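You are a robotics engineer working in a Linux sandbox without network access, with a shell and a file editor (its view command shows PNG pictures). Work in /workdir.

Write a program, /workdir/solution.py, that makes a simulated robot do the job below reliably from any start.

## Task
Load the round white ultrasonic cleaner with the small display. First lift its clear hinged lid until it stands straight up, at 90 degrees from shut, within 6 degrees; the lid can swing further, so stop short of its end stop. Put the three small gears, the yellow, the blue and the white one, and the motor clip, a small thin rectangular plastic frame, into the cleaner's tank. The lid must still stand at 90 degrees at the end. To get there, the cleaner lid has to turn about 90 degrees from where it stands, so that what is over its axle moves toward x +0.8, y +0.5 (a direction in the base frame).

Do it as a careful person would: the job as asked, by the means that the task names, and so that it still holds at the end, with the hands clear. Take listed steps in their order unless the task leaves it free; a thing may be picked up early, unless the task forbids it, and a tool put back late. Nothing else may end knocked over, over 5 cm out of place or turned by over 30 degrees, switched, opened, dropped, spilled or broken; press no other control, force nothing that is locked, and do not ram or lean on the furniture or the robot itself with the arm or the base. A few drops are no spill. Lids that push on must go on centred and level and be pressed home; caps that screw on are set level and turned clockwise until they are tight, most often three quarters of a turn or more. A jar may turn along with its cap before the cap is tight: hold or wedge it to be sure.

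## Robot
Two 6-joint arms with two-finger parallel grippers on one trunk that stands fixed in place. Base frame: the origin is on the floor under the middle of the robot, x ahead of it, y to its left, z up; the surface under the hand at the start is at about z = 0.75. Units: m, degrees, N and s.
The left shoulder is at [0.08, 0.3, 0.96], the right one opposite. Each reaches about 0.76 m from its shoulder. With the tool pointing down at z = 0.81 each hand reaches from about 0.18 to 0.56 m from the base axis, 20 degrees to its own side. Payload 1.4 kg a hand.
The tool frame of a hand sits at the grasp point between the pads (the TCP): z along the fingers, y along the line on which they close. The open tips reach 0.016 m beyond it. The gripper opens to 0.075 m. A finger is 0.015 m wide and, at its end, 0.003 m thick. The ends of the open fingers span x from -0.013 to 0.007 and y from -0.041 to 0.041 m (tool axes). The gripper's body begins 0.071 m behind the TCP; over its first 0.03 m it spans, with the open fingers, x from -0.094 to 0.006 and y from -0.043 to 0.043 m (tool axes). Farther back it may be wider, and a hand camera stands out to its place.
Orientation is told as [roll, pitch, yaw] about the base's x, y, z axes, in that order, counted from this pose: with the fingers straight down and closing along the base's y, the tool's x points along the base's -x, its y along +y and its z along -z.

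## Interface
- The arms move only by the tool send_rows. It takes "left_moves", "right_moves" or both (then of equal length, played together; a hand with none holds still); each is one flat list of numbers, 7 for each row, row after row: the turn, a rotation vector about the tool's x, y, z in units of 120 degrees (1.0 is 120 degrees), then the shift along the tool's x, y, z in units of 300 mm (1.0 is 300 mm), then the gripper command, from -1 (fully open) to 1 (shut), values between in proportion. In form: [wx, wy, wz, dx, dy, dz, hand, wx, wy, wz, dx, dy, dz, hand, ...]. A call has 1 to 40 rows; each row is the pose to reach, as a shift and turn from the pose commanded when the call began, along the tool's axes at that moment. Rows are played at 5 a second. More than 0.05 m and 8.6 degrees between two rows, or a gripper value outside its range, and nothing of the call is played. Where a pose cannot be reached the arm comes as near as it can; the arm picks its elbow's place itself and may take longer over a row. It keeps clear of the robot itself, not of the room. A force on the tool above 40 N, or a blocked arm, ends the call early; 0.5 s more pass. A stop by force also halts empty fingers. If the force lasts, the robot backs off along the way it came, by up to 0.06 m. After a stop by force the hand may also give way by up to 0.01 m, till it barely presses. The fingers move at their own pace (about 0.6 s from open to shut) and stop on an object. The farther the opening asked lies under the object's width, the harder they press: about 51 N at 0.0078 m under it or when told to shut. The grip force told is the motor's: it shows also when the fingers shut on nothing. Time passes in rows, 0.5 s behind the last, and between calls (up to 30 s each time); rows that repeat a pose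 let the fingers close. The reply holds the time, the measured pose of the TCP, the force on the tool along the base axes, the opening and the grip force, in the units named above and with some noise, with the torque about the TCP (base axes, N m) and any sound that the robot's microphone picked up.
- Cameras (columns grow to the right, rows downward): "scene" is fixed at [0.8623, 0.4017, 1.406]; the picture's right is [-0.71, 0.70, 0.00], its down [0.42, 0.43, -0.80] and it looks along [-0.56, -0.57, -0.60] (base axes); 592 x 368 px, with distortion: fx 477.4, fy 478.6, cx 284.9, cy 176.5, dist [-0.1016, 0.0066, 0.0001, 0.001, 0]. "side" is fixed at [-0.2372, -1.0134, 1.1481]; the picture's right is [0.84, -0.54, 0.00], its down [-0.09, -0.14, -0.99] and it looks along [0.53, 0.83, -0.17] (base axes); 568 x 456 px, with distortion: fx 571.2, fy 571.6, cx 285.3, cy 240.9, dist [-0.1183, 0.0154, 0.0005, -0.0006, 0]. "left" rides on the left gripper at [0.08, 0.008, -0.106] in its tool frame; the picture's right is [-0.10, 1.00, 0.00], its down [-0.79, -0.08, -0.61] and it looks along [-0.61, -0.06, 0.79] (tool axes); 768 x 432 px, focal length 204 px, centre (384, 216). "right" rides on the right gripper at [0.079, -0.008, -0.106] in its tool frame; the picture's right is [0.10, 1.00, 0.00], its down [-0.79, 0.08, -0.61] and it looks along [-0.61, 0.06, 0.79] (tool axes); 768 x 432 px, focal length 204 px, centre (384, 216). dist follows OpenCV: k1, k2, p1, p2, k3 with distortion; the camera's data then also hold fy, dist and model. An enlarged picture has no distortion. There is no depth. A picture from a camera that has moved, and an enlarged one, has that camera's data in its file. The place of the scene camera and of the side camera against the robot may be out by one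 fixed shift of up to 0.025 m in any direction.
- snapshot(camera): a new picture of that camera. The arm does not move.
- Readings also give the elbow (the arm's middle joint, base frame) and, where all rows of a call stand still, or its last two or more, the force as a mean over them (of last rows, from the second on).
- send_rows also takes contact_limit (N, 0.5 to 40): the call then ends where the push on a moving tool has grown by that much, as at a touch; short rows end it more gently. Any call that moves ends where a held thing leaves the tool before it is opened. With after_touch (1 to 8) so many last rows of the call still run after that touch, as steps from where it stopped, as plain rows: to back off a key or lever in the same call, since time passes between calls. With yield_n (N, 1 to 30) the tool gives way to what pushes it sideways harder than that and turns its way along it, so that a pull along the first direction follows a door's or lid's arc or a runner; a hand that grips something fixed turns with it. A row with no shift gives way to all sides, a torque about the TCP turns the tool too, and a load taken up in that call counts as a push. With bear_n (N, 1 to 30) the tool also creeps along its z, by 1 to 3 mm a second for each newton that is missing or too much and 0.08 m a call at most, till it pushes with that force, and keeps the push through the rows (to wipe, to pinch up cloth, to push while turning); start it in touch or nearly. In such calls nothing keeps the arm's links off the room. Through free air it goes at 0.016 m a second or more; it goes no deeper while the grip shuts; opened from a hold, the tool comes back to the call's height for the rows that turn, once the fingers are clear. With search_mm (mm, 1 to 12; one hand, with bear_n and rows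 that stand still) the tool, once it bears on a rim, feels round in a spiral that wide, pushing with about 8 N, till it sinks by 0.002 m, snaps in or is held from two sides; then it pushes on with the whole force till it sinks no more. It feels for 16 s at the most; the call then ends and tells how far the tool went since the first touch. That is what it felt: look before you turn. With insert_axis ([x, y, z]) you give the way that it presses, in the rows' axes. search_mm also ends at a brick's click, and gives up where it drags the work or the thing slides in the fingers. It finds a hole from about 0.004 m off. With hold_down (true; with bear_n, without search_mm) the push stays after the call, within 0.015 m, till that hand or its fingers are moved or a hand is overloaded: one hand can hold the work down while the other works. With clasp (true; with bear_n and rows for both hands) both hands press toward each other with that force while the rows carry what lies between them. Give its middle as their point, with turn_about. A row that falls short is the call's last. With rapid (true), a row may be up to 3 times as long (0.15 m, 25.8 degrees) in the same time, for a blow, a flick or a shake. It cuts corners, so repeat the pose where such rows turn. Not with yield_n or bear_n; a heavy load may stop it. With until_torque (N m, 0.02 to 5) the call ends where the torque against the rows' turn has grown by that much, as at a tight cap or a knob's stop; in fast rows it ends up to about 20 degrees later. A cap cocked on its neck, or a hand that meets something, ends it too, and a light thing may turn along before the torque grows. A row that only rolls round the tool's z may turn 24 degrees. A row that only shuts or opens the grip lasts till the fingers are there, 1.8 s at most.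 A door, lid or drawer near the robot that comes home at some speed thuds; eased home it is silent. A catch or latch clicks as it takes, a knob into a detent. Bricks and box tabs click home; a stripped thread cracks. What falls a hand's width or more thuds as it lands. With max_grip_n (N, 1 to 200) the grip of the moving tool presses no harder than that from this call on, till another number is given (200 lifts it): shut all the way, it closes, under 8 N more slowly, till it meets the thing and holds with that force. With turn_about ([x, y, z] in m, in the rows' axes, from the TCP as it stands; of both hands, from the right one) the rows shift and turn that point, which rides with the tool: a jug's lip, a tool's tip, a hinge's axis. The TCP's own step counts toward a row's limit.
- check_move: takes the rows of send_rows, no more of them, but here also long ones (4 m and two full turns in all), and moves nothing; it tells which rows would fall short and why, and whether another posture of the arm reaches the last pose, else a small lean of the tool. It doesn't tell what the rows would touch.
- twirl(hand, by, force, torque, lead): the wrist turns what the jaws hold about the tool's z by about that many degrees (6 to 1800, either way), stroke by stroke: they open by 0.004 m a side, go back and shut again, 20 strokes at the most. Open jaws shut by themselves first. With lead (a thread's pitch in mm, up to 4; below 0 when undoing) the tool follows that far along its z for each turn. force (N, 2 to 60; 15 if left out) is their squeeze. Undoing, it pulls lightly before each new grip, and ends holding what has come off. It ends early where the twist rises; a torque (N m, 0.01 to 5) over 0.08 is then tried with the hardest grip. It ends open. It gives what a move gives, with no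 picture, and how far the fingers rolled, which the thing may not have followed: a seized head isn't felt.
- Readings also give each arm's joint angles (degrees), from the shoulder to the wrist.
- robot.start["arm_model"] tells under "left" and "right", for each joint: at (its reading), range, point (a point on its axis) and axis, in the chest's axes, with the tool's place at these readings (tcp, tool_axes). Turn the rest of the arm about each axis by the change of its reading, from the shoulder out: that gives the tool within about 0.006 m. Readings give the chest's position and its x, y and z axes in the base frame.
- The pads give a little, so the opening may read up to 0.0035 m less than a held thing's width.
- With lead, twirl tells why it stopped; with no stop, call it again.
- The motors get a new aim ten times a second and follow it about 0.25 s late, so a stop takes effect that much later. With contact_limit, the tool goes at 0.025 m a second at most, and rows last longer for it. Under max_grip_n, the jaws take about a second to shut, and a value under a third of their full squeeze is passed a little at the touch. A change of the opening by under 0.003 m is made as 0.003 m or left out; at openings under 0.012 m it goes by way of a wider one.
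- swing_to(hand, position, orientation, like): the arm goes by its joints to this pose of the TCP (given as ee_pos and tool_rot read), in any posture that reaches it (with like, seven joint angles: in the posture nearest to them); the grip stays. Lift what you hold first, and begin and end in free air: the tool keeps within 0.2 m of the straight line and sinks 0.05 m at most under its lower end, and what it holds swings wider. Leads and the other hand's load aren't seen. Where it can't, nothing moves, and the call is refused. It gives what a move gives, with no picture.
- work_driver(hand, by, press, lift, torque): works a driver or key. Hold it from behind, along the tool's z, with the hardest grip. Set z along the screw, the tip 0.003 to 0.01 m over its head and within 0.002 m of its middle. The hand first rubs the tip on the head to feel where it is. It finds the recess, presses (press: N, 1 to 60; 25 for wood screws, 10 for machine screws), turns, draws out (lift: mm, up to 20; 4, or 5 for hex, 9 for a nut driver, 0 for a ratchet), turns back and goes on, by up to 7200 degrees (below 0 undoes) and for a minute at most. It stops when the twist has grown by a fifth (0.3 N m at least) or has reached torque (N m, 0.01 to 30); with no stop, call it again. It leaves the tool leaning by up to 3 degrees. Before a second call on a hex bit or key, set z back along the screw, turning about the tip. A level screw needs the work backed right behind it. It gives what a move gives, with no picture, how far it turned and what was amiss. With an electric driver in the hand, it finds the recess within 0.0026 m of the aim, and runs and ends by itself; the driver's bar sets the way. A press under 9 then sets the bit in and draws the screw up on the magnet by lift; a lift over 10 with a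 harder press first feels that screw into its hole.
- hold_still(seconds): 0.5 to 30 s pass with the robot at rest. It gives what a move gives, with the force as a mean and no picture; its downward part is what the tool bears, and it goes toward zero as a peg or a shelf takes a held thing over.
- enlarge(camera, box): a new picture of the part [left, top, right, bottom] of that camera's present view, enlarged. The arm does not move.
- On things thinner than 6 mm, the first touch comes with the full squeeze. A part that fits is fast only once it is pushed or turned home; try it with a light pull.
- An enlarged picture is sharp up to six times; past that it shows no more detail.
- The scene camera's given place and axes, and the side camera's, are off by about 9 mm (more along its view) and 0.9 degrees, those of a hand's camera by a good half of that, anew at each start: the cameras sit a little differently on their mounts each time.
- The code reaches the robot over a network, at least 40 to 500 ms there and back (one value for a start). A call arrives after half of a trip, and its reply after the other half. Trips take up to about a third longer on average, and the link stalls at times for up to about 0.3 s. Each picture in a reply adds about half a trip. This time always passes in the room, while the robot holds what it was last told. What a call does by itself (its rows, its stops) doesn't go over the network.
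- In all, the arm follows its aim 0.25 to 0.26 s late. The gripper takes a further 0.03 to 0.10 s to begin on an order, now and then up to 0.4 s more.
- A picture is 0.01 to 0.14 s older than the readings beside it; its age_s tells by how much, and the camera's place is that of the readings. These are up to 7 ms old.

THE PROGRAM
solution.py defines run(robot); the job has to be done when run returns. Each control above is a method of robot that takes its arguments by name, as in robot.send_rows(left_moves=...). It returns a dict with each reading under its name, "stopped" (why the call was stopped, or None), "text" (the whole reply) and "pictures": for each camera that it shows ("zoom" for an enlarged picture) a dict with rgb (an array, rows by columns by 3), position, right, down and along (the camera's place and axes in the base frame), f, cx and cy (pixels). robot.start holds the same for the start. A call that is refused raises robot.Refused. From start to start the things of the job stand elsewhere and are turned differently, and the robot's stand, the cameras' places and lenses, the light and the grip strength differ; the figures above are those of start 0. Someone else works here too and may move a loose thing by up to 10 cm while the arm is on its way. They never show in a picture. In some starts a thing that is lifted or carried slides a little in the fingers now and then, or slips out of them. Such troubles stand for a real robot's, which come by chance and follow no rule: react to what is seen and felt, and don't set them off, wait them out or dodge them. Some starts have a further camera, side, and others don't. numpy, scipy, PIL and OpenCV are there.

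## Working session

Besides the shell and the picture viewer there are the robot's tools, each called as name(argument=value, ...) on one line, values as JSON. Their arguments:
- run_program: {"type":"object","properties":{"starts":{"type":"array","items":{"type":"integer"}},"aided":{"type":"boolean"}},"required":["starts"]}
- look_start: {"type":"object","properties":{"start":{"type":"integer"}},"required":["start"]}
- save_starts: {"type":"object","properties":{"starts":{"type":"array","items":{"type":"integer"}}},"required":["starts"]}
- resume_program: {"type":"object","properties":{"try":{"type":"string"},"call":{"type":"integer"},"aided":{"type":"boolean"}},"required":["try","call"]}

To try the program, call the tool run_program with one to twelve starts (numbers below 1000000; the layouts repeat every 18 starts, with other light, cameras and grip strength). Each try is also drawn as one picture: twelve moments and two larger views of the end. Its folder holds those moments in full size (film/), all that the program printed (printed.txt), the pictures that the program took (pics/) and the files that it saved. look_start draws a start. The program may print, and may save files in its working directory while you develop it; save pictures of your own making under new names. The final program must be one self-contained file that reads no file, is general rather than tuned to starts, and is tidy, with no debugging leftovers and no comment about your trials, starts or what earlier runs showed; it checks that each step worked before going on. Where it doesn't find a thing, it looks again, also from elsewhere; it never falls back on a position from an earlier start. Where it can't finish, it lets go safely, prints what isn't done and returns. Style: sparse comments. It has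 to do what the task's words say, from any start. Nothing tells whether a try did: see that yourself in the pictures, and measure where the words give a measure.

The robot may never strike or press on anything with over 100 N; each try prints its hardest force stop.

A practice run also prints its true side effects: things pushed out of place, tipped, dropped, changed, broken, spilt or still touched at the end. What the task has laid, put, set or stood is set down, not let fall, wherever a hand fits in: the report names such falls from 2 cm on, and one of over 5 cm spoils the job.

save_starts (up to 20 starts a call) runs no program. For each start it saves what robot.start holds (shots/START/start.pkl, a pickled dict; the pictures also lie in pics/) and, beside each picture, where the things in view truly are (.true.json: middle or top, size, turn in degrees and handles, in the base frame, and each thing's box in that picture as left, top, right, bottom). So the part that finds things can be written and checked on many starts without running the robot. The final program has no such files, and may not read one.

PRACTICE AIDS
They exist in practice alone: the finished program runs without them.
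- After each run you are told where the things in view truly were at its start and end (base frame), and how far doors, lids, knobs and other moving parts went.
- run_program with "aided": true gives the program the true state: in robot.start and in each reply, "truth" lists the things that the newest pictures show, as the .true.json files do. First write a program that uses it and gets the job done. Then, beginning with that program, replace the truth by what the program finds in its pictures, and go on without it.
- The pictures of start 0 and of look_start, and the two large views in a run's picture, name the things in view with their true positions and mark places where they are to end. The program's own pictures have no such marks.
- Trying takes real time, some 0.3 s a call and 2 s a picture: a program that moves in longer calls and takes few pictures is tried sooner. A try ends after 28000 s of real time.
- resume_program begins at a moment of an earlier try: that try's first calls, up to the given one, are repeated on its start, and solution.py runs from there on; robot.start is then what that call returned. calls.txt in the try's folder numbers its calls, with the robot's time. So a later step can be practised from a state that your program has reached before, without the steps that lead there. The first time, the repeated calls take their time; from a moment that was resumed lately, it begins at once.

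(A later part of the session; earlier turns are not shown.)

run_program(starts=[156,149,147,148,145,158,151,154], aided=false)

```text
start 156: the program ran to its end; ended at 458 s after 176 calls; force stops 0; side effects: none; picture: runs/023_start156/film.png
truly, at the start (base frame, m): cleaner lid middle [0.49, 0.003, 0.842], turned to -0.0 degrees (shut 0.0, open 105.0); spur gear middle [0.629, -0.261, 0.753], turned 53.0 degrees; ultrasonic cleaner middle [0.483, -0.014, 0.794], turned -23.0 degrees; spur gear middle [0.532, -0.144, 0.753], turned 23.0 degrees; spur gear middle [0.746, -0.22, 0.753], turned 1.0 degrees; motor clip middle [0.437, -0.202, 0.753], turned 82.0 degrees; sponge middle [0.407, -0.315, 0.762]; running chassis front left wheel middle [0.515, -0.327, 0.79], turned to 0.0 degrees (shut 0.0, open 360.0); running chassis middle [0.562, -0.357, 0.791], turned 25.0 degrees; running chassis front right wheel middle [0.569, -0.302, 0.79], turned to 0.0 degrees (shut 0.0, open 360.0); pit stand middle [0.562, -0.357, 0.765], turned 25.0 degrees; running chassis drive gear middle [0.573, -0.377, 0.791], turned to 0.0 degrees (shut 0.0, open 360.0); running chassis rear left wheel middle [0.555, -0.412, 0.79], turned to 0.0 degrees (shut 0.0, open 360.0); running chassis rear right wheel middle [0.609, -0.387, 0.79], turned to 0.0 degrees (shut 0.0, open 360.0); cleaner start button middle [0.48, -0.084, 0.786], slid to -0.0 (shut 0.0, open 0.002); ultrasonic cleaner cord middle [0.554, 0.092, 0.777]
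truly, at the end (base frame, m): cleaner lid middle [0.517, 0.069, 0.91], turned to 91.0 degrees (shut 0.0, open 105.0); spur gear middle [0.507, 0.009, 0.787], turned 109.0 degrees; ultrasonic cleaner middle [0.483, -0.014, 0.794], turned -23.0 degrees; spur gear middle [0.496, 0.023, 0.787], turned -12.0 degrees; spur gear middle [0.476, 0.023, 0.787], turned -19.0 degrees; motor clip middle [0.506, 0.019, 0.789], turned 62.0 degrees; sponge middle [0.407, -0.315, 0.762]; running chassis front left wheel middle [0.515, -0.327, 0.79], turned to 0.0 degrees (shut 0.0, open 360.0); running chassis middle [0.562, -0.357, 0.791], turned 25.0 degrees; running chassis front right wheel middle [0.569, -0.302, 0.79], turned to 0.0 degrees (shut 0.0, open 360.0); pit stand middle [0.562, -0.357, 0.765], turned 25.0 degrees; running chassis drive gear middle [0.573, -0.377, 0.791], turned to 0.0 degrees (shut 0.0, open 360.0); running chassis rear left wheel middle [0.555, -0.412, 0.79], turned to 0.0 degrees (shut 0.0, open 360.0); cleaner start button middle [0.48, -0.084, 0.786], slid to -0.0 (shut 0.0, open 0.002); running chassis rear right wheel middle [0.609, -0.387, 0.79], turned to 0.0 degrees (shut 0.0, open 360.0); ultrasonic cleaner cord middle [0.554, 0.092, 0.777]
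truly, parts that move: cleaner lid turns from 0 (shut) to 105 (open) degrees: -0 at the start, -0 to 91 on the way, 91 at the end; running chassis front left wheel turns from 0 (shut) to 360 (open) degrees: 0 at the start, 0 to 0 on the way, 0 at the end; running chassis front right wheel turns from 0 (shut) to 360 (open) degrees: 0 at the start, 0 to 0 on the way, 0 at the end; running chassis drive gear turns from 0 (shut) to 360 (open) degrees: 0 at the start, 0 to 0 on the way, 0 at the end; running chassis rear left wheel turns from 0 (shut) to 360 (open) degrees: 0 at the start, 0 to 0 on the way, 0 at the end; running chassis rear right wheel turns from 0 (shut) to 360 (open) degrees: 0 at the start, 0 to 0 on the way, 0 at the end; cleaner start button slides from 0 (shut) to 2 (open) mm: -0 at the start, -0 to -0 on the way, -0 at the end; car power switch slides from 0 (shut) to 8 (open) mm: 0 at the start, 0 to 0 on the way, 0 at the end
clock 458 cpu 175 pics 63 mb 512 ['KIN right 89.8', 'LID 90.0 true None', 'fingers missed yellow gear pick<load<fet', 'blue gear has been moved pick<load<fetch', 'fingers missed white gear pick<load<fetc', 'LID 90.5 true None']

start 149: the program ran to its end; ended at 483 s after 167 calls; force stops 0; side effects: none; picture: runs/023_start149/film.png
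truly, at the start (base frame, m): cleaner lid middle [0.493, 0.081, 0.842], turned to -0.0 degrees (shut 0.0, open 105.0); spur gear middle [0.543, -0.13, 0.753], turned -110.0 degrees; ultrasonic cleaner middle [0.501, 0.066, 0.794], turned 25.0 degrees; spur gear middle [0.482, -0.253, 0.753], turned -67.0 degrees; spur gear middle [0.546, -0.197, 0.753], turned 158.0 degrees; motor clip middle [0.349, -0.147, 0.753], turned -179.0 degrees; running chassis front left wheel middle [0.48, -0.292, 0.79], turned to 0.0 degrees (shut 0.0, open 360.0); sponge middle [0.371, -0.279, 0.762]; car power switch middle [0.502, -0.314, 0.8], slid to 0.0 (shut 0.0, open 0.008); running chassis middle [0.527, -0.321, 0.791], turned 25.0 degrees; running chassis front right wheel middle [0.534, -0.267, 0.79], turned to 0.0 degrees (shut 0.0, open 360.0); running chassis pinion gear middle [0.53, -0.355, 0.79], turned to 0.0 degrees (shut 0.0, open 360.0); running chassis rear left wheel middle [0.52, -0.377, 0.79], turned to 0.0 degrees (shut 0.0, open 360.0); running chassis drive gear middle [0.537, -0.342, 0.791], turned to 0.0 degrees (shut 0.0, open 360.0); pit stand middle [0.527, -0.322, 0.765], turned 25.0 degrees; running chassis rear right wheel middle [0.574, -0.352, 0.79], turned to 0.0 degrees (shut 0.0, open 360.0)
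truly, at the end (base frame, m): cleaner lid middle [0.463, 0.146, 0.91], turned to 90.8 degrees (shut 0.0, open 105.0); spur gear middle [0.507, 0.098, 0.787], turned -105.0 degrees; ultrasonic cleaner middle [0.501, 0.065, 0.794], turned 25.0 degrees; spur gear middle [0.487, 0.099, 0.787], turned -169.0 degrees; spur gear middle [0.519, 0.086, 0.787], turned 173.0 degrees; motor clip middle [0.516, 0.097, 0.789], turned 111.0 degrees; sponge middle [0.371, -0.279, 0.762]; running chassis front left wheel middle [0.48, -0.292, 0.79], turned to 0.0 degrees (shut 0.0, open 360.0); car power switch middle [0.502, -0.314, 0.8], slid to 0.0 (shut 0.0, open 0.008); running chassis middle [0.527, -0.321, 0.791], turned 25.0 degrees; running chassis front right wheel middle [0.534, -0.267, 0.79], turned to 0.0 degrees (shut 0.0, open 360.0); running chassis rear left wheel middle [0.52, -0.377, 0.79], turned to 0.0 degrees (shut 0.0, open 360.0); running chassis drive gear middle [0.537, -0.342, 0.791], turned to 0.0 degrees (shut 0.0, open 360.0); pit stand middle [0.527, -0.322, 0.765], turned 25.0 degrees; running chassis rear right wheel middle [0.574, -0.352, 0.79], turned to 0.0 degrees (shut 0.0, open 360.0); ultrasonic cleaner cord middle [0.511, 0.146, 0.782]
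truly, parts that move: cleaner lid turns from 0 (shut) to 105 (open) degrees: -0 at the start, -0 to 90.8 on the way, 90.8 at the end; running chassis front left wheel turns from 0 (shut) to 360 (open) degrees: 0 at the start, 0 to 0 on the way, 0 at the end; car power switch slides from 0 (shut) to 8 (open) mm: 0 at the start, 0 to 0 on the way, 0 at the end; running chassis front right wheel turns from 0 (shut) to 360 (open) degrees: 0 at the start, 0 to 0 on the way, 0 at the end; running chassis pinion gear turns from 0 (shut) to 360 (open) degrees: 0 at the start, 0 to 0 on the way, 0 at the end; running chassis rear left wheel turns from 0 (shut) to 360 (open) degrees: 0 at the start, 0 to 0 on the way, 0 at the end; running chassis drive gear turns from 0 (shut) to 360 (open) degrees: 0 at the start, 0 to 0 on the way, 0 at the end; running chassis rear right wheel turns from 0 (shut) to 360 (open) degrees: 0 at the start, 0 to 0 on the way, 0 at the end
clock 483 cpu 173 pics 59 mb 496 ['KIN left 89.0', 'LID 87.0 true None', 'KIN right 89.8', 'LID 89.5 true None', 'LID 90.5 true None']

start 147: the program ran to its end; ended at 374 s after 142 calls; force stops 0; side effects: none; picture: runs/023_start147/film.png
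truly, at the start (base frame, m): cleaner lid middle [0.434, 0.023, 0.842], turned to -0.0 degrees (shut 0.0, open 105.0); spur gear middle [0.518, -0.144, 0.753], turned 162.0 degrees; ultrasonic cleaner middle [0.419, 0.013, 0.794], turned -57.0 degrees; spur gear middle [0.387, -0.168, 0.753], turned 176.0 degrees; spur gear middle [0.588, -0.27, 0.753], turned -27.0 degrees; motor clip middle [0.24, -0.205, 0.753], turned -30.0 degrees; running chassis front left wheel middle [0.445, -0.327, 0.79], turned to 0.0 degrees (shut 0.0, open 360.0); car power switch middle [0.467, -0.35, 0.8], slid to 0.0 (shut 0.0, open 0.008); sponge middle [0.336, -0.315, 0.762]; running chassis front right wheel middle [0.499, -0.302, 0.79], turned to 0.0 degrees (shut 0.0, open 360.0); running chassis middle [0.491, -0.357, 0.791], turned 25.0 degrees; running chassis drive gear middle [0.502, -0.377, 0.791], turned to 0.0 degrees (shut 0.0, open 360.0); running chassis pinion gear middle [0.495, -0.39, 0.79], turned to 0.0 degrees (shut 0.0, open 360.0); pit stand middle [0.491, -0.357, 0.765], turned 25.0 degrees; running chassis rear left wheel middle [0.484, -0.412, 0.79], turned to 0.0 degrees (shut 0.0, open 360.0); running chassis rear right wheel middle [0.538, -0.387, 0.79], turned to 0.0 degrees (shut 0.0, open 360.0)
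truly, at the end (base frame, m): cleaner lid middle [0.493, 0.06, 0.91], turned to 89.7 degrees (shut 0.0, open 105.0); spur gear middle [0.45, 0.033, 0.787], turned 146.0 degrees; ultrasonic cleaner middle [0.419, 0.013, 0.794], turned -57.0 degrees; spur gear middle [0.445, 0.057, 0.787], turned -74.0 degrees; spur gear middle [0.452, 0.011, 0.787], turned -71.0 degrees; motor clip middle [0.454, 0.033, 0.788], turned -147.0 degrees; running chassis front left wheel middle [0.445, -0.327, 0.79], turned to 0.0 degrees (shut 0.0, open 360.0); car power switch middle [0.467, -0.35, 0.8], slid to 0.0 (shut 0.0, open 0.008); sponge middle [0.336, -0.315, 0.762]; running chassis front right wheel middle [0.499, -0.302, 0.79], turned to 0.0 degrees (shut 0.0, open 360.0); running chassis middle [0.491, -0.357, 0.791], turned 25.0 degrees; running chassis drive gear middle [0.502, -0.377, 0.791], turned to 0.0 degrees (shut 0.0, open 360.0); running chassis pinion gear middle [0.495, -0.39, 0.79], turned to 0.0 degrees (shut 0.0, open 360.0); pit stand middle [0.491, -0.357, 0.765], turned 25.0 degrees; running chassis rear left wheel middle [0.484, -0.412, 0.79], turned to 0.0 degrees (shut 0.0, open 360.0); running chassis rear right wheel middle [0.538, -0.387, 0.79], turned to 0.0 degrees (shut 0.0, open 360.0)
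truly, parts that move: cleaner lid turns from 0 (shut) to 105 (open) degrees: -0 at the start, -0 to 89.7 on the way, 89.7 at the end; running chassis front left wheel turns from 0 (shut) to 360 (open) degrees: 0 at the start, 0 to 0 on the way, 0 at the end; car power switch slides from 0 (shut) to 8 (open) mm: 0 at the start, 0 to 0 on the way, 0 at the end; running chassis front right wheel turns from 0 (shut) to 360 (open) degrees: 0 at the start, 0 to 0 on the way, 0 at the end; running chassis drive gear turns from 0 (shut) to 360 (open) degrees: 0 at the start, 0 to 0 on the way, 0 at the end; running chassis pinion gear turns from 0 (shut) to 360 (open) degrees: 0 at the start, 0 to 0 on the way, 0 at the end; running chassis rear left wheel turns from 0 (shut) to 360 (open) degrees: 0 at the start, 0 to 0 on the way, 0 at the end; running chassis rear right wheel turns from 0 (shut) to 360 (open) degrees: 0 at the start, 0 to 0 on the way, 0 at the end
clock 374 cpu 139 pics 50 mb 466 ['KIN right 89.6', 'LID 89.0 true None', 'blue gear has been moved pick<load<fetch', 'LID 89.0 true None']

start 148: the program ran to its end; ended at 362 s after 137 calls; force stops 0; side effects: none; picture: runs/023_start148/film.png
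truly, at the start (base frame, m): cleaner lid middle [0.492, 0.071, 0.842], turned to -0.0 degrees (shut 0.0, open 105.0); spur gear middle [0.485, -0.127, 0.753], turned 156.0 degrees; ultrasonic cleaner middle [0.481, 0.057, 0.794], turned -36.0 degrees; spur gear middle [0.529, -0.199, 0.753], turned -131.0 degrees; spur gear middle [0.642, -0.182, 0.753], turned -117.0 degrees; motor clip middle [0.378, -0.057, 0.753], turned 107.0 degrees; sponge middle [0.407, -0.244, 0.762]; running chassis front left wheel middle [0.515, -0.256, 0.79], turned to 0.0 degrees (shut 0.0, open 360.0); running chassis rear left wheel middle [0.555, -0.342, 0.79], turned to 0.0 degrees (shut 0.0, open 360.0); running chassis middle [0.562, -0.286, 0.791], turned 25.0 degrees; running chassis drive gear middle [0.573, -0.306, 0.791], turned to 0.0 degrees (shut 0.0, open 360.0); pit stand middle [0.562, -0.286, 0.765], turned 25.0 degrees; running chassis front right wheel middle [0.569, -0.231, 0.79], turned to 0.0 degrees (shut 0.0, open 360.0); running chassis rear right wheel middle [0.609, -0.316, 0.79], turned to 0.0 degrees (shut 0.0, open 360.0); ultrasonic cleaner cord middle [0.564, 0.158, 0.775]; ultrasonic cleaner plug middle [0.619, 0.194, 0.793], turned -45.0 degrees
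truly, at the end (base frame, m): cleaner lid middle [0.533, 0.128, 0.91], turned to 90.2 degrees (shut 0.0, open 105.0); spur gear middle [0.52, 0.088, 0.787], turned 106.0 degrees; ultrasonic cleaner middle [0.481, 0.057, 0.794], turned -36.0 degrees; spur gear middle [0.495, 0.091, 0.787], turned -167.0 degrees; spur gear middle [0.507, 0.078, 0.787], turned -140.0 degrees; motor clip middle [0.513, 0.077, 0.791], turned 71.0 degrees; sponge middle [0.407, -0.244, 0.762]; running chassis front left wheel middle [0.515, -0.256, 0.79], turned to 0.0 degrees (shut 0.0, open 360.0); running chassis rear left wheel middle [0.555, -0.342, 0.79], turned to 0.0 degrees (shut 0.0, open 360.0); running chassis middle [0.562, -0.286, 0.791], turned 25.0 degrees; running chassis drive gear middle [0.573, -0.306, 0.791], turned to 0.0 degrees (shut 0.0, open 360.0); pit stand middle [0.562, -0.286, 0.765], turned 25.0 degrees; running chassis front right wheel middle [0.569, -0.231, 0.79], turned to 0.0 degrees (shut 0.0, open 360.0); running chassis rear right wheel middle [0.609, -0.316, 0.79], turned to 0.0 degrees (shut 0.0, open 360.0); ultrasonic cleaner cord middle [0.564, 0.158, 0.775]; ultrasonic cleaner plug middle [0.619, 0.194, 0.793], turned -45.0 degrees
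truly, parts that move: cleaner lid turns from 0 (shut) to 105 (open) degrees: -0 at the start, -0 to 90.2 on the way, 90.2 at the end; running chassis front left wheel turns from 0 (shut) to 360 (open) degrees: 0 at the start, 0 to 0 on the way, 0 at the end; running chassis rear left wheel turns from 0 (shut) to 360 (open) degrees: 0 at the start, 0 to 0 on the way, 0 at the end; running chassis drive gear turns from 0 (shut) to 360 (open) degrees: 0 at the start, 0 to 0 on the way, 0 at the end; running chassis front right wheel turns from 0 (shut) to 360 (open) degrees: 0 at the start, 0 to 0 on the way, 0 at the end; running chassis rear right wheel turns from 0 (shut) to 360 (open) degrees: 0 at the start, 0 to 0 on the way, 0 at the end; car power switch slides from 0 (shut) to 8 (open) mm: 0 at the start, 0 to 0 on the way, 0 at the end; running chassis pinion gear turns from 0 (shut) to 360 (open) degrees: 0 at the start, 0 to 0 on the way, 0 at the end
clock 362 cpu 140 pics 49 mb 466 ['KIN right 89.4', 'LID 89.0 true None', 'fingers missed blue gear pick<load<fetch', 'LID 88.0 true None']

start 145: the program ran to its end; ended at 414 s after 131 calls; force stops 0; side effects: none; picture: runs/023_start145/film.png
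truly, at the start (base frame, m): cleaner lid middle [0.448, 0.08, 0.842], turned to -0.0 degrees (shut 0.0, open 105.0); spur gear middle [0.602, -0.134, 0.753], turned -150.0 degrees; ultrasonic cleaner middle [0.439, 0.066, 0.794], turned -35.0 degrees; spur gear middle [0.409, -0.153, 0.753], turned -167.0 degrees; spur gear middle [0.532, -0.216, 0.753], turned -43.0 degrees; motor clip middle [0.447, -0.242, 0.753], turned 117.0 degrees; sponge middle [0.371, -0.279, 0.762]; running chassis front left wheel middle [0.48, -0.292, 0.79], turned to 0.0 degrees (shut 0.0, open 360.0); car power switch middle [0.502, -0.314, 0.8], slid to 0.0 (shut 0.0, open 0.008); running chassis middle [0.527, -0.321, 0.791], turned 25.0 degrees; running chassis front right wheel middle [0.534, -0.267, 0.79], turned to 0.0 degrees (shut 0.0, open 360.0); running chassis pinion gear middle [0.53, -0.355, 0.79], turned to 0.0 degrees (shut 0.0, open 360.0); running chassis rear left wheel middle [0.52, -0.377, 0.79], turned to 0.0 degrees (shut 0.0, open 360.0); running chassis drive gear middle [0.537, -0.342, 0.791], turned to 0.0 degrees (shut 0.0, open 360.0); pit stand middle [0.527, -0.322, 0.765], turned 25.0 degrees; running chassis rear right wheel middle [0.574, -0.352, 0.79], turned to 0.0 degrees (shut 0.0, open 360.0)
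truly, at the end (base frame, m): cleaner lid middle [0.489, 0.139, 0.91], turned to 90.8 degrees (shut 0.0, open 105.0); spur gear middle [0.457, 0.091, 0.788], turned 167.0 degrees; ultrasonic cleaner middle [0.438, 0.066, 0.794], turned -35.0 degrees; spur gear middle [0.456, 0.11, 0.788], turned 132.0 degrees; spur gear middle [0.477, 0.089, 0.788], turned 104.0 degrees; motor clip middle [0.469, 0.093, 0.788], turned 74.0 degrees; sponge middle [0.371, -0.279, 0.762]; running chassis front left wheel middle [0.48, -0.292, 0.79], turned to 0.0 degrees (shut 0.0, open 360.0); car power switch middle [0.502, -0.314, 0.8], slid to 0.0 (shut 0.0, open 0.008); running chassis middle [0.527, -0.321, 0.791], turned 25.0 degrees; running chassis front right wheel middle [0.534, -0.267, 0.79], turned to 0.0 degrees (shut 0.0, open 360.0); running chassis pinion gear middle [0.53, -0.355, 0.79], turned to 0.0 degrees (shut 0.0, open 360.0); running chassis rear left wheel middle [0.52, -0.377, 0.79], turned to 0.0 degrees (shut 0.0, open 360.0); running chassis drive gear middle [0.537, -0.342, 0.791], turned to 0.0 degrees (shut 0.0, open 360.0); pit stand middle [0.527, -0.322, 0.765], turned 25.0 degrees; running chassis rear right wheel middle [0.574, -0.352, 0.79], turned to 0.0 degrees (shut 0.0, open 360.0)
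truly, parts that move: cleaner lid turns from 0 (shut) to 105 (open) degrees: -0 at the start, -0 to 90.8 on the way, 90.8 at the end; running chassis front left wheel turns from 0 (shut) to 360 (open) degrees: 0 at the start, 0 to 0 on the way, 0 at the end; car power switch slides from 0 (shut) to 8 (open) mm: 0 at the start, 0 to 0 on the way, 0 at the end; running chassis front right wheel turns from 0 (shut) to 360 (open) degrees: 0 at the start, 0 to 0 on the way, 0 at the end; running chassis pinion gear turns from 0 (shut) to 360 (open) degrees: 0 at the start, 0 to 0 on the way, 0 at the end; running chassis rear left wheel turns from 0 (shut) to 360 (open) degrees: 0 at the start, 0 to 0 on the way, 0 at the end; running chassis drive gear turns from 0 (shut) to 360 (open) degrees: 0 at the start, 0 to 0 on the way, 0 at the end; running chassis rear right wheel turns from 0 (shut) to 360 (open) degrees: 0 at the start, 0 to 0 on the way, 0 at the end
clock 413 cpu 137 pics 45 mb 453 ['KIN right 90.7', 'LID 90.0 true None', 'LID 90.0 true None']

start 158: the program ran to its end; ended at 1157 s after 299 calls; force stops 0; side effects: none; picture: runs/023_start158/film.png
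truly, at the start (base frame, m): cleaner lid middle [0.512, -0.133, 0.842], turned to -0.0 degrees (shut 0.0, open 105.0); spur gear middle [0.462, -0.04, 0.753], turned 124.0 degrees; ultrasonic cleaner middle [0.53, -0.133, 0.794], turned 87.0 degrees; spur gear middle [0.594, 0.1, 0.753], turned -141.0 degrees; spur gear middle [0.523, 0.002, 0.753], turned -49.0 degrees; motor clip middle [0.662, -0.028, 0.753], turned 10.0 degrees; size one-point-seven hex bit middle [0.42, 0.345, 0.767], turned -157.0 degrees; size two hex bit middle [0.43, 0.349, 0.767], turned -157.0 degrees; size two-point-four hex bit middle [0.439, 0.353, 0.767], turned -157.0 degrees; size six star bit middle [0.408, 0.373, 0.767], turned -157.0 degrees; size two-point-eight hex bit middle [0.449, 0.357, 0.767], turned -157.0 degrees; size eight star bit middle [0.418, 0.377, 0.767], turned -157.0 degrees; size ten star bit middle [0.427, 0.381, 0.767], turned -157.0 degrees; size fifteen star bit middle [0.437, 0.385, 0.767], turned -157.0 degrees; size two flat bit middle [0.396, 0.401, 0.767], turned -157.0 degrees; size two-point-four flat bit middle [0.406, 0.405, 0.767], turned -157.0 degrees
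truly, at the end (base frame, m): cleaner lid middle [0.441, -0.129, 0.91], turned to 90.9 degrees (shut 0.0, open 105.0); spur gear middle [0.512, -0.141, 0.787], turned 110.0 degrees; ultrasonic cleaner middle [0.53, -0.133, 0.794], turned 87.0 degrees; spur gear middle [0.518, -0.112, 0.787], turned -94.0 degrees; spur gear middle [0.497, -0.123, 0.787], turned 12.0 degrees; motor clip middle [0.68, -0.124, 0.753], turned -28.0 degrees; size one-point-seven hex bit middle [0.42, 0.345, 0.767], turned -157.0 degrees; size two hex bit middle [0.43, 0.349, 0.767], turned -157.0 degrees; size two-point-four hex bit middle [0.439, 0.353, 0.767], turned -157.0 degrees; size six star bit middle [0.408, 0.373, 0.767], turned -157.0 degrees; size two-point-eight hex bit middle [0.449, 0.357, 0.767], turned -157.0 degrees; size eight star bit middle [0.418, 0.377, 0.767], turned -157.0 degrees; size ten star bit middle [0.427, 0.381, 0.767], turned -157.0 degrees; size fifteen star bit middle [0.437, 0.385, 0.767], turned -157.0 degrees; size two flat bit middle [0.396, 0.401, 0.767], turned -157.0 degrees; bit case lid middle [0.341, 0.371, 0.758], turned to 178.0 degrees (shut 0.0, open 178.0)
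truly, parts that move: cleaner lid turns from 0 (shut) to 105 (open) degrees: -0 at the start, -0 to 90.9 on the way, 90.9 at the end; cleaner start button slides from 0 (shut) to 2 (open) mm: -0 at the start, -0 to -0 on the way, -0 at the end; running chassis front right wheel turns from 0 (shut) to 360 (open) degrees: 0 at the start, 0 to 0 on the way, 0 at the end; running chassis left steering knuckle turns from -20 (shut) to 20 (open) degrees: -0 at the start, -0 to -0 on the way, -0 at the end; running chassis front left wheel turns from 0 (shut) to 360 (open) degrees: 0 at the start, 0 to 0 on the way, 0 at the end; car power switch slides from 0 (shut) to 8 (open) mm: 0 at the start, 0 to 0 on the way, 0 at the end; scale tare button slides from 0 (shut) to 2 (open) mm: -0 at the start, -0 to -0 on the way, -0 at the end; bit case lid turns from 0 (shut) to 178 (open) degrees: 178 at the start, 178 to 178 on the way, 178 at the end
Not done: loading the motor clip (the motor clip is out of reach)
clock 1157 cpu 729 pics 150 mb 846 ['KIN right 90.5', 'LID 90.5 true None', 'fingers missed blue gear pick<load<fetch', 'fingers missed motor clip pick<load<fetc', 'motor clip is out of reach choose_grasp<', 'motor clip is out of reach choose_grasp<', 'motor clip is out of reach choose_grasp<', 'motor clip is out of reach choose_grasp<', 'motor clip is out of reach choose_grasp<', 'motor clip is out of reach choose_grasp<', 'motor clip is out of reach choose_grasp<', 'motor clip is out of reach choose_grasp<']

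start 151: the program ran to its end; ended at 376 s after 134 calls; force stops 0; side effects: none; picture: runs/023_start151/film.png
truly, at the start (base frame, m): cleaner lid middle [0.488, 0.081, 0.842], turned to -0.0 degrees (shut 0.0, open 105.0); spur gear middle [0.511, -0.167, 0.753], turned -25.0 degrees; ultrasonic cleaner middle [0.475, 0.069, 0.794], turned -49.0 degrees; spur gear middle [0.577, -0.098, 0.753], turned 75.0 degrees; spur gear middle [0.68, -0.189, 0.753], turned -82.0 degrees; motor clip middle [0.3, -0.2, 0.753], turned 129.0 degrees; sponge middle [0.407, -0.244, 0.762]; running chassis front left wheel middle [0.515, -0.256, 0.79], turned to 0.0 degrees (shut 0.0, open 360.0); car power switch middle [0.538, -0.279, 0.8], slid to 0.0 (shut 0.0, open 0.008); running chassis rear left wheel middle [0.555, -0.342, 0.79], turned to 0.0 degrees (shut 0.0, open 360.0); running chassis middle [0.562, -0.286, 0.791], turned 25.0 degrees; running chassis pinion gear middle [0.565, -0.319, 0.79], turned to 0.0 degrees (shut 0.0, open 360.0); running chassis drive gear middle [0.573, -0.306, 0.791], turned to 0.0 degrees (shut 0.0, open 360.0); pit stand middle [0.562, -0.286, 0.765], turned 25.0 degrees; running chassis front right wheel middle [0.569, -0.231, 0.79], turned to 0.0 degrees (shut 0.0, open 360.0); running chassis rear right wheel middle [0.609, -0.316, 0.79], turned to 0.0 degrees (shut 0.0, open 360.0)
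truly, at the end (base frame, m): cleaner lid middle [0.541, 0.128, 0.91], turned to 90.8 degrees (shut 0.0, open 105.0); spur gear middle [0.496, 0.092, 0.787], turned 75.0 degrees; ultrasonic cleaner middle [0.475, 0.069, 0.794], turned -49.0 degrees; spur gear middle [0.509, 0.077, 0.787], turned 35.0 degrees; spur gear middle [0.505, 0.106, 0.789], turned 32.0 degrees; motor clip middle [0.506, 0.096, 0.789], turned -148.0 degrees; sponge middle [0.407, -0.244, 0.762]; running chassis front left wheel middle [0.515, -0.256, 0.79], turned to 0.0 degrees (shut 0.0, open 360.0); car power switch middle [0.538, -0.279, 0.8], slid to 0.0 (shut 0.0, open 0.008); running chassis rear left wheel middle [0.555, -0.342, 0.79], turned to 0.0 degrees (shut 0.0, open 360.0); running chassis middle [0.562, -0.286, 0.791], turned 25.0 degrees; running chassis pinion gear middle [0.565, -0.319, 0.79], turned to 0.0 degrees (shut 0.0, open 360.0); running chassis drive gear middle [0.573, -0.306, 0.791], turned to 0.0 degrees (shut 0.0, open 360.0); pit stand middle [0.562, -0.286, 0.765], turned 25.0 degrees; running chassis front right wheel middle [0.569, -0.231, 0.79], turned to 0.0 degrees (shut 0.0, open 360.0); running chassis rear right wheel middle [0.609, -0.316, 0.79], turned to 0.0 degrees (shut 0.0, open 360.0)
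truly, parts that move: cleaner lid turns from 0 (shut) to 105 (open) degrees: -0 at the start, -0 to 90.8 on the way, 90.8 at the end; running chassis front left wheel turns from 0 (shut) to 360 (open) degrees: 0 at the start, 0 to 0 on the way, 0 at the end; car power switch slides from 0 (shut) to 8 (open) mm: 0 at the start, 0 to 0 on the way, 0 at the end; running chassis rear left wheel turns from 0 (shut) to 360 (open) degrees: 0 at the start, 0 to 0 on the way, 0 at the end; running chassis pinion gear turns from 0 (shut) to 360 (open) degrees: 0 at the start, 0 to 0 on the way, 0 at the end; running chassis drive gear turns from 0 (shut) to 360 (open) degrees: 0 at the start, 0 to 0 on the way, 0 at the end; running chassis front right wheel turns from 0 (shut) to 360 (open) degrees: 0 at the start, 0 to 0 on the way, 0 at the end; running chassis rear right wheel turns from 0 (shut) to 360 (open) degrees: 0 at the start, 0 to 0 on the way, 0 at the end
clock 376 cpu 130 pics 44 mb 447 ['KIN right 90.6', 'LID 90.0 true None', 'LID 90.0 true None']

start 154: the program ran to its end; ended at 458 s after 158 calls; force stops 0; side effects: none; picture: runs/023_start154/film.png
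truly, at the start (base frame, m): cleaner lid middle [0.45, 0.035, 0.842], turned to -0.0 degrees (shut 0.0, open 105.0); spur gear middle [0.421, -0.163, 0.753], turned -146.0 degrees; ultrasonic cleaner middle [0.433, 0.033, 0.794], turned -82.0 degrees; spur gear middle [0.394, -0.223, 0.753], turned -170.0 degrees; spur gear middle [0.701, -0.179, 0.753], turned -88.0 degrees; motor clip middle [0.296, -0.136, 0.753], turned -165.0 degrees; running chassis front left wheel middle [0.48, -0.292, 0.79], turned to 0.0 degrees (shut 0.0, open 360.0); sponge middle [0.371, -0.279, 0.762]; car power switch middle [0.502, -0.314, 0.8], slid to 0.0 (shut 0.0, open 0.008); running chassis middle [0.527, -0.321, 0.791], turned 25.0 degrees; running chassis front right wheel middle [0.534, -0.267, 0.79], turned to 0.0 degrees (shut 0.0, open 360.0); running chassis pinion gear middle [0.53, -0.355, 0.79], turned to 0.0 degrees (shut 0.0, open 360.0); running chassis rear left wheel middle [0.52, -0.377, 0.79], turned to 0.0 degrees (shut 0.0, open 360.0); running chassis drive gear middle [0.537, -0.342, 0.791], turned to 0.0 degrees (shut 0.0, open 360.0); pit stand middle [0.527, -0.322, 0.765], turned 25.0 degrees; running chassis rear right wheel middle [0.574, -0.352, 0.79], turned to 0.0 degrees (shut 0.0, open 360.0)
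truly, at the end (base frame, m): cleaner lid middle [0.52, 0.045, 0.91], turned to 90.2 degrees (shut 0.0, open 105.0); spur gear middle [0.471, 0.032, 0.787], turned -75.0 degrees; ultrasonic cleaner middle [0.433, 0.033, 0.794], turned -82.0 degrees; spur gear middle [0.477, 0.059, 0.787], turned -102.0 degrees; spur gear middle [0.455, 0.045, 0.787], turned -15.0 degrees; motor clip middle [0.464, 0.032, 0.79], turned -178.0 degrees; running chassis front left wheel middle [0.48, -0.292, 0.79], turned to 0.0 degrees (shut 0.0, open 360.0); sponge middle [0.371, -0.279, 0.762]; running chassis middle [0.527, -0.321, 0.791], turned 25.0 degrees; running chassis front right wheel middle [0.534, -0.267, 0.79], turned to 0.0 degrees (shut 0.0, open 360.0); running chassis rear left wheel middle [0.52, -0.377, 0.79], turned to 0.0 degrees (shut 0.0, open 360.0); running chassis drive gear middle [0.537, -0.342, 0.791], turned to 0.0 degrees (shut 0.0, open 360.0); pit stand middle [0.527, -0.322, 0.765], turned 25.0 degrees; running chassis rear right wheel middle [0.574, -0.352, 0.79], turned to 0.0 degrees (shut 0.0, open 360.0); ultrasonic cleaner plug middle [0.583, 0.159, 0.793], turned -45.0 degrees; ultrasonic cleaner cord middle [0.545, 0.093, 0.776]
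truly, parts that move: cleaner lid turns from 0 (shut) to 105 (open) degrees: -0 at the start, -0 to 90.2 on the way, 90.2 at the end; running chassis front left wheel turns from 0 (shut) to 360 (open) degrees: 0 at the start, 0 to 0 on the way, 0 at the end; car power switch slides from 0 (shut) to 8 (open) mm: 0 at the start, 0 to 0 on the way, 0 at the end; running chassis front right wheel turns from 0 (shut) to 360 (open) degrees: 0 at the start, 0 to 0 on the way, 0 at the end; running chassis pinion gear turns from 0 (shut) to 360 (open) degrees: 0 at the start, 0 to 0 on the way, 0 at the end; running chassis rear left wheel turns from 0 (shut) to 360 (open) degrees: 0 at the start, 0 to 0 on the way, 0 at the end; running chassis drive gear turns from 0 (shut) to 360 (open) degrees: 0 at the start, 0 to 0 on the way, 0 at the end; running chassis rear right wheel turns from 0 (shut) to 360 (open) degrees: 0 at the start, 0 to 0 on the way, 0 at the end
clock 457 cpu 176 pics 62 mb 511 ['KIN right 89.9', 'LID 88.5 true None', 'blue gear has been moved pick<load<fetch', 'LID 89.5 true None']
```

```bash
cd /workdir && grep -n -v -E "^(send_rows|snapshot|enlarge)" runs/023_start158/trace.txt | head -100; wc -l runs/023_start158/trace.txt; cat tr.sh
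```

```text
1:   via 1
2:survey right [7, 6, 6, 7, 8, 8, 5, 3, 6] tips 2
3: fit 34.67336613340658 [ 494.5 -129.4  838.2] [-0.1 -0.1 -2. ]
4: fit 40.14913061429799 [ 494.6 -129.3  838.2] [-0.  -0.  -2.1]
5:   shift <genexpr><fi [-0.2  0.3  0.8]
6: lidplan right 0.7 [  0. 180.  20.   0.  90. 180.  30.   0.]
7:   shift cleaner_shif [0.9 0.1 0.4]
8:   drift [-0.4 -0.6 -0.2] links 7
9:   go close_in<swing_lid<raise_lid miss [1.2 0.7 0.2] F [-2.3, -0.6, 1.6] w43.9 t64
10:   jaws 0.0 -> 25.8 4.4 N
11:   go swing_lid<raise_lid<attempt miss [-1.   0.2  1. ] F [5.4, 2.9, 1.5] w25.8 t76
12:   jaws 44.0 -> 43.9 0.0 N
13:   go withdraw<swing_lid<raise_lid miss [-0.3  1.1  1.5] F [0.9, -0.3, -2.7] w43.9 t80
14:KIN right 90.5
15:   shift measure_lid< None
16:   shift measure_lid< [-1.5  0.3  2.4]
17:   lidview#15 90.5 score 1.3 rival 0.2 [-13.6  -8.2  26.6]
18:LID 90.5 true None
19:   via 1
20:  locate#17 yellow gear 0.94 [444.7 -36.5] off [0.5 0.5] links 7 el 64 z750
21:  plan_grasp right gap 5 open 26 y100 t5 l0
22:   via 1
23:   go pick<load<fetch miss [ 0.5 -0.3 -1.5] F [2.2, 1.1, 1.7] w24.8 t108
24:  locate#19 yellow gear 0.00 [419.7 -61.5] off [-25. -25.] links 7 el 60 z750
25:   drift [-0.3  0.3 -0.2] links 7
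26:   go close_in<pick<load miss [ 1.5  1.5 -6.4] F [0.0, 0.2, 4.6] w24.8 t113
27:   jaws 0.0 -> 16.7 13.6 N
28:   go withdraw<pick<load miss [ 1.6 -0.4  3. ] F [0.7, 1.0, -3.0] w16.7 t119
29:  plan_placing right gap 11 open 22 y85 t12 l1
30:  way [ -2.3 105.5  60.7   1.3  45.5  60.7   1.1  39.   42.7   0.    0.   15. ]
31:   drift [-1.9 -1.  -1.3] links 7
32:   entry miss [1.2 1.5 3.1] [5.9, 3.1, -0.8]
33:   go close_in<set_down<load miss [-0.2  0.4 -1.1] F [0.0, 0.2, 1.8] w16.7 t136
34:   jaws 21.7 -> 21.4 0.0 N
35:   go withdraw<set_down<load miss [ 0.1 -0.7  0.4] F [-0.4, -1.1, -1.8] w21.4 t141
36:   via 1
37:  locate#22 yellow gear 0.70 [ 495.4 -137.8] off [ 0.7 -8.5] links 7 el 86 z781
38:  tank#22 let go [ 1.2 -8.5 11.1] new [ 1.1 -8.5]
39:   via 1
40:  locate#24 blue gear 0.75 [576.5 105.6] off [-1. -1.] links 7 el 67 z750
41:  plan_grasp right gap 4 open 24 y50 t50 l0
42:   via 1
43:  locate#26 blue gear 0.76 [576.7 105.6] off [0.2 0. ] links 7 el 33 z750
44:   drift [ 0.4 -0.7  0.1] links 7
45:   go close_in<pick<load miss [-1.9 -0.2 -6.8] F [-6.2, -4.9, 3.2] w24.5 t174
46:   jaws 0.0 -> 0.0 40.1 N
47:   jaws 23.8 -> 24.1 0.0 N
48:   go withdraw<pick<load miss [ 1.1 -0.5  4.4] F [5.0, 2.8, -0.7] w24.1 t182
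49:TROUBLE fingers missed blue gear pick<load<fetch
50:  locate#29 blue gear 0.74 [573.9 100.4] off [-2.2 -2.5] links 7 el 66 z750
51:  plan_grasp right gap 11 open 32 y38 t45 l0
52:  locate#31 blue gear 0.81 [574.1 100.4] off [0.2 0. ] links 7 el 35 z750
53:   drift [ 0.2 -0.7 -0.8] links 7
54:   go close_in<pick<load miss [-1.8 -1.4 -5.2] F [-9.4, -7.0, 2.2] w32.0 t208
55:   go close_in<pick<load miss [2.7 1.9 7. ] F [5.2, 4.1, -2.1] w32.0 t209
56:   go close_in<pick<load miss [-1.4 -1.2 -5.2] F [-5.9, -5.9, 2.2] w32.0 t211
57:   jaws 0.0 -> 14.3 13.1 N
58:   go withdraw<pick<load miss [4.  2.4 6.1] F [-5.4, -4.2, -1.8] w14.3 t218
59:  plan_placing right gap 10 open 19 y86 t37 l-0
60:  way [15.8 74.4 61.9  8.8 17.8 61.9  4.8  9.7 43.9  0.   0.  15. ]
61:   via 1
62:   drift [-0.1  0.2  0.4] links 7
63:   entry miss [0.5 0.8 3.6] [5.2, 1.6, 0.6]
64:   go close_in<set_down<load miss [ 1.   0.8 -1.2] F [-1.4, 0.1, 1.8] w14.3 t235
65:   jaws 19.3 -> 19.4 0.1 N
66:   go withdraw<set_down<load miss [1.8 0.4 2.4] F [-0.4, 0.7, -1.5] w19.4 t239
67:   via 1
68:  locate#34 blue gear 0.57 [ 495.9 -110. ] off [ 1.2 19.3] links 7 el 86 z781
69:  tank#34 let go [ 3.4 19.4  8.3] new [ 0.6 19.3]
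70:  locate#36 white gear 1.01 [505.9   6.5] off [0.  0.7] links 7 el 71 z750
71:  plan_grasp right gap 9 open 33 y28 t20 l-0
72:   go pick<load<fetch miss [ 0.3 -0.1 -1.6] F [1.1, 1.1, 2.6] w33.3 t264
73:  locate#38 white gear 1.00 [505.9   6.5] off [0. 0.] links 7 el 49 z750
74:   drift [ 0.2 -0.3  0. ] links 7
75:   go close_in<pick<load miss [ 2.5  1.3 -6.7] F [-2.2, -1.6, 3.3] w33.3 t269
76:   go close_in<pick<load miss [0.5 0.5 3.6] F [0.1, 0.2, -2.4] w33.3 t271
77:   go close_in<pick<load miss [ 2.4  1.3 -6.4] F [-3.9, -2.9, 3.5] w33.3 t272
78:   jaws 0.0 -> 15.6 13.7 N
79:   go withdraw<pick<load miss [-0.2  1.4  4.5] F [-0.5, -0.4, -1.3] w15.6 t279
80:  plan_placing right gap 11 open 21 y90 t24 l9
81:  way [ 3.1 88.5 61.  12.8 28.  61.   9.3 20.5 43.   0.   0.  15. ]
82:   via 2
83:   drift [-1.6 -1.2 -0.6] links 7
84:   entry miss [1.9 0.5 3.3] [6.6, 2.8, -1.2]
85:   go close_in<set_down<load miss [-0.5 -0.1  0.9] F [5.3, 1.8, 0.6] w15.6 t297
86:   jaws 20.6 -> 20.4 0.0 N
87:   go withdraw<set_down<load miss [0.2 0.4 1.6] F [-1.3, 0.7, -2.1] w20.4 t302
88:   via 1
89:  locate#41 white gear 0.56 [ 480.9 -119.3] off [-13.7  10. ] links 7 el 85 z781
90:  tank#41 let go [-12.1   8.1  11.7] new [-14.1   9.5]
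91:  locate#43 motor clip 2.02 [646.7 -20.6] off [0. 0.] links 7 el 57 z750
92:  plan_grasp right gap -9 open 66 y-11 t50 l0
93:  plan_grasp left gap 6 open 65 y-47 t50 l0
94:   via 1
95:survey left [7, 6, 9, 18, 19, 19, 14, 12, 7, 24, 12, 23, 16, 11, 19, 16, 15, 11, 10, 19, 17, 10, 19, 8, 9, 8, 16, 14, 8, 7, 9, 9, 9, 8, 8, 8, 8, 7, 7] tips 2
96:  plan_grasp left gap 6 open 65 y-47 t50 l0
97:   via 1
98:  locate#54 motor clip 1.27 [647.2 -20.6] off [0.5 0. ] links 7 el 31 z750
99:   drift [0.5 0.5 0. ] links 7
100:   go close_in<pick<load miss [-2.9 -0.2 -6.6] F [-8.9, 4.6, 2.7] w64.9 t393
272 runs/023_start158/trace.txt
#!/bin/bash
# tr.sh RUN from to : compact trace
grep -v "drift\|via \|shift " runs/$1*/trace.txt | cut -c1-150 | awk '/locate.*z8[34][0-9]$/{split($0,a," "); s=$4+0; if(s>bs){bs=s;bl=$0}; n++; next} {if(n){print "  RIM best of " n ": " bl; n=0; bs=0}; print}' | sed -n "$2,$3p"
```

View /workdir/runs/023_start158/film.png

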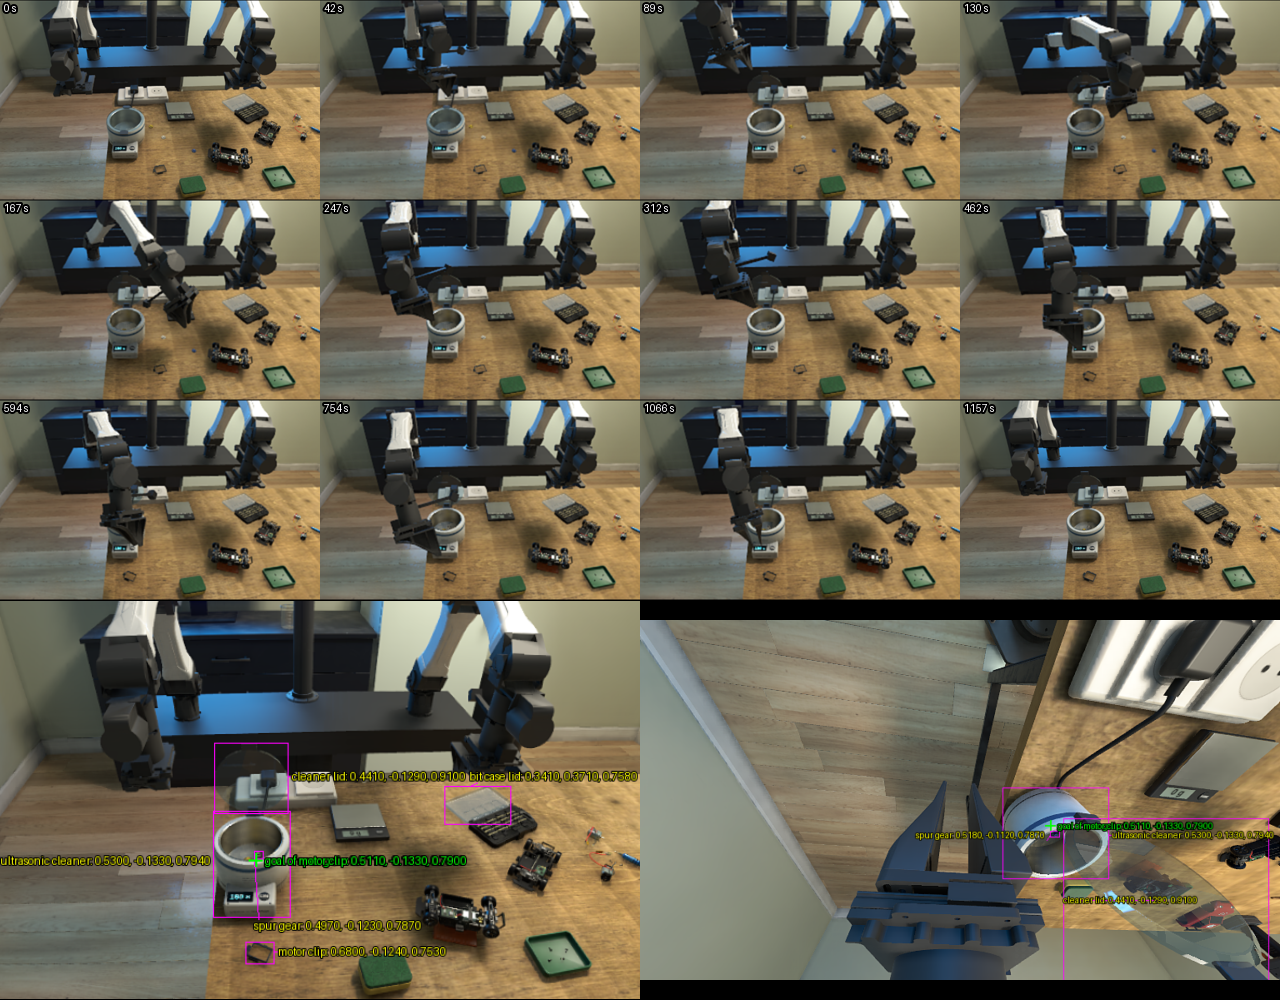

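```bash
cd /workdir && sed -n 98,150p runs/023_start158/trace.txt | cut -c1-170; grep -n "" runs/023_start158/calls.txt | awk -F'[: ]' 'NR>140 && NR<175' | cut -c1-200
```

```text
  locate#54 motor clip 1.27 [647.2 -20.6] off [0.5 0. ] links 7 el 31 z750
   drift [0.5 0.5 0. ] links 7
   go close_in<pick<load miss [-2.9 -0.2 -6.6] F [-8.9, 4.6, 2.7] w64.9 t393
   go close_in<pick<load miss [ 2.6 -0.5  7.6] F [8.0, -4.8, -1.9] w64.9 t394
   go close_in<pick<load miss [-3.2 -0.9 -6.5] F [-8.8, 5.1, 2.9] w64.9 t396
   jaws 0.0 -> 0.0 40.1 N
   jaws 65.3 -> 64.9 0.1 N
   go withdraw<pick<load miss [ 2.  -0.3  6.6] F [3.2, -2.6, -0.2] w64.9 t408
TROUBLE fingers missed motor clip pick<load<fetch
   via 1
   via 1
  locate#58 motor clip 1.48 [ 667.3 -117.4] off [1.5 0.5] links 7 el 63 z750
  plan_grasp right gap -5 open 67 y5 t40 l0
  plan_grasp left None
  locate#60 motor clip 1.78 [ 666.8 -117.4] off [-0.5  0. ] links 7 el 44 z750
  plan_grasp right gap -5 open 67 y5 t40 l0
  plan_grasp left None
  locate#62 motor clip 2.20 [ 666.8 -117.4] off [-0.5  0. ] links 7 el 64 z750
  plan_grasp right gap -5 open 67 y5 t40 l0
  plan_grasp left None
TROUBLE motor clip is out of reach choose_grasp<pick<load
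  locate#64 motor clip 1.90 [ 666.4 -117.7] off [ 0.  -0.5] links 7 el 66 z750
  plan_grasp right gap -5 open 68 y5 t40 l0
  plan_grasp left None
  locate#66 motor clip 1.53 [ 667.4 -117.7] off [1. 0.] links 7 el 36 z750
  plan_grasp right gap -5 open 68 y5 t40 l0
  plan_grasp left None
  locate#68 motor clip 2.12 [ 666.4 -117.7] off [0. 0.] links 7 el 50 z750
  plan_grasp right gap -5 open 68 y5 t40 l0
  plan_grasp left None
TROUBLE motor clip is out of reach choose_grasp<pick<load
  locate#70 motor clip 2.16 [ 666.5 -117.5] off [ 0.  -0.5] links 7 el 61 z750
  plan_grasp right gap -5 open 68 y5 t40 l0
  plan_grasp left None
   via 1
  locate#72 motor clip 1.36 [ 667.5 -117.5] off [1. 0.] links 7 el 41 z750
  plan_grasp right gap -5 open 68 y5 t40 l0
  plan_grasp left None
  locate#74 motor clip 1.59 [ 667. -118.] off [ 0.5 -0.5] links 7 el 39 z750
  plan_grasp right gap -5 open 68 y5 t40 l0
  plan_grasp left None
TROUBLE motor clip is out of reach choose_grasp<pick<load
  locate#76 motor clip 1.27 [ 666.6 -117.5] off [ 0.  -0.5] links 7 el 63 z750
  plan_grasp right gap -5 open 68 y5 t40 l0
  plan_grasp left None
   via 1
  locate#78 motor clip 2.16 [ 666.1 -117.5] off [-0.5  0. ] links 7 el 52 z750
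  plan_grasp right gap -5 open 68 y5 t40 l0
  plan_grasp left None
  locate#80 motor clip 1.43 [ 667.1 -117.5] off [0.5 0. ] links 7 el 48 z750
  plan_grasp right gap -5 open 68 y5 t40 l0
  plan_grasp left None
TROUBLE motor clip is out of reach choose_grasp<pick<load
141:141 386.1 s enlarge
142:142 388.2 s enlarge
143:143 392.9 s send_rows
144:144 394.5 s send_rows
145:145 396.3 s send_rows
146:146 397.3 s send_rows
147:147 403.1 s send_rows
148:148 404.0 s send_rows
149:149 405.8 s send_rows
150:150 408.2 s send_rows
151:151 408.2 s enlarge
152:152 415.6 s send_rows
153:153 421.7 s send_rows
154:154 421.8 s enlarge
155:155 428.3 s send_rows
156:156 428.3 s enlarge
157:157 431.2 s enlarge
158:158 445.0 s send_rows
159:159 445.0 s enlarge
160:160 448.0 s enlarge
161:161 461.9 s send_rows
162:162 462.0 s enlarge
163:163 465.6 s enlarge
164:164 479.2 s send_rows
165:165 479.2 s enlarge
166:166 482.0 s enlarge
167:167 495.8 s send_rows
168:168 495.9 s enlarge
169:169 498.9 s enlarge
170:170 512.4 s send_rows
171:171 512.5 s enlarge
172:172 515.0 s enlarge
173:173 527.2 s send_rows
174:174 527.3 s enlarge
```

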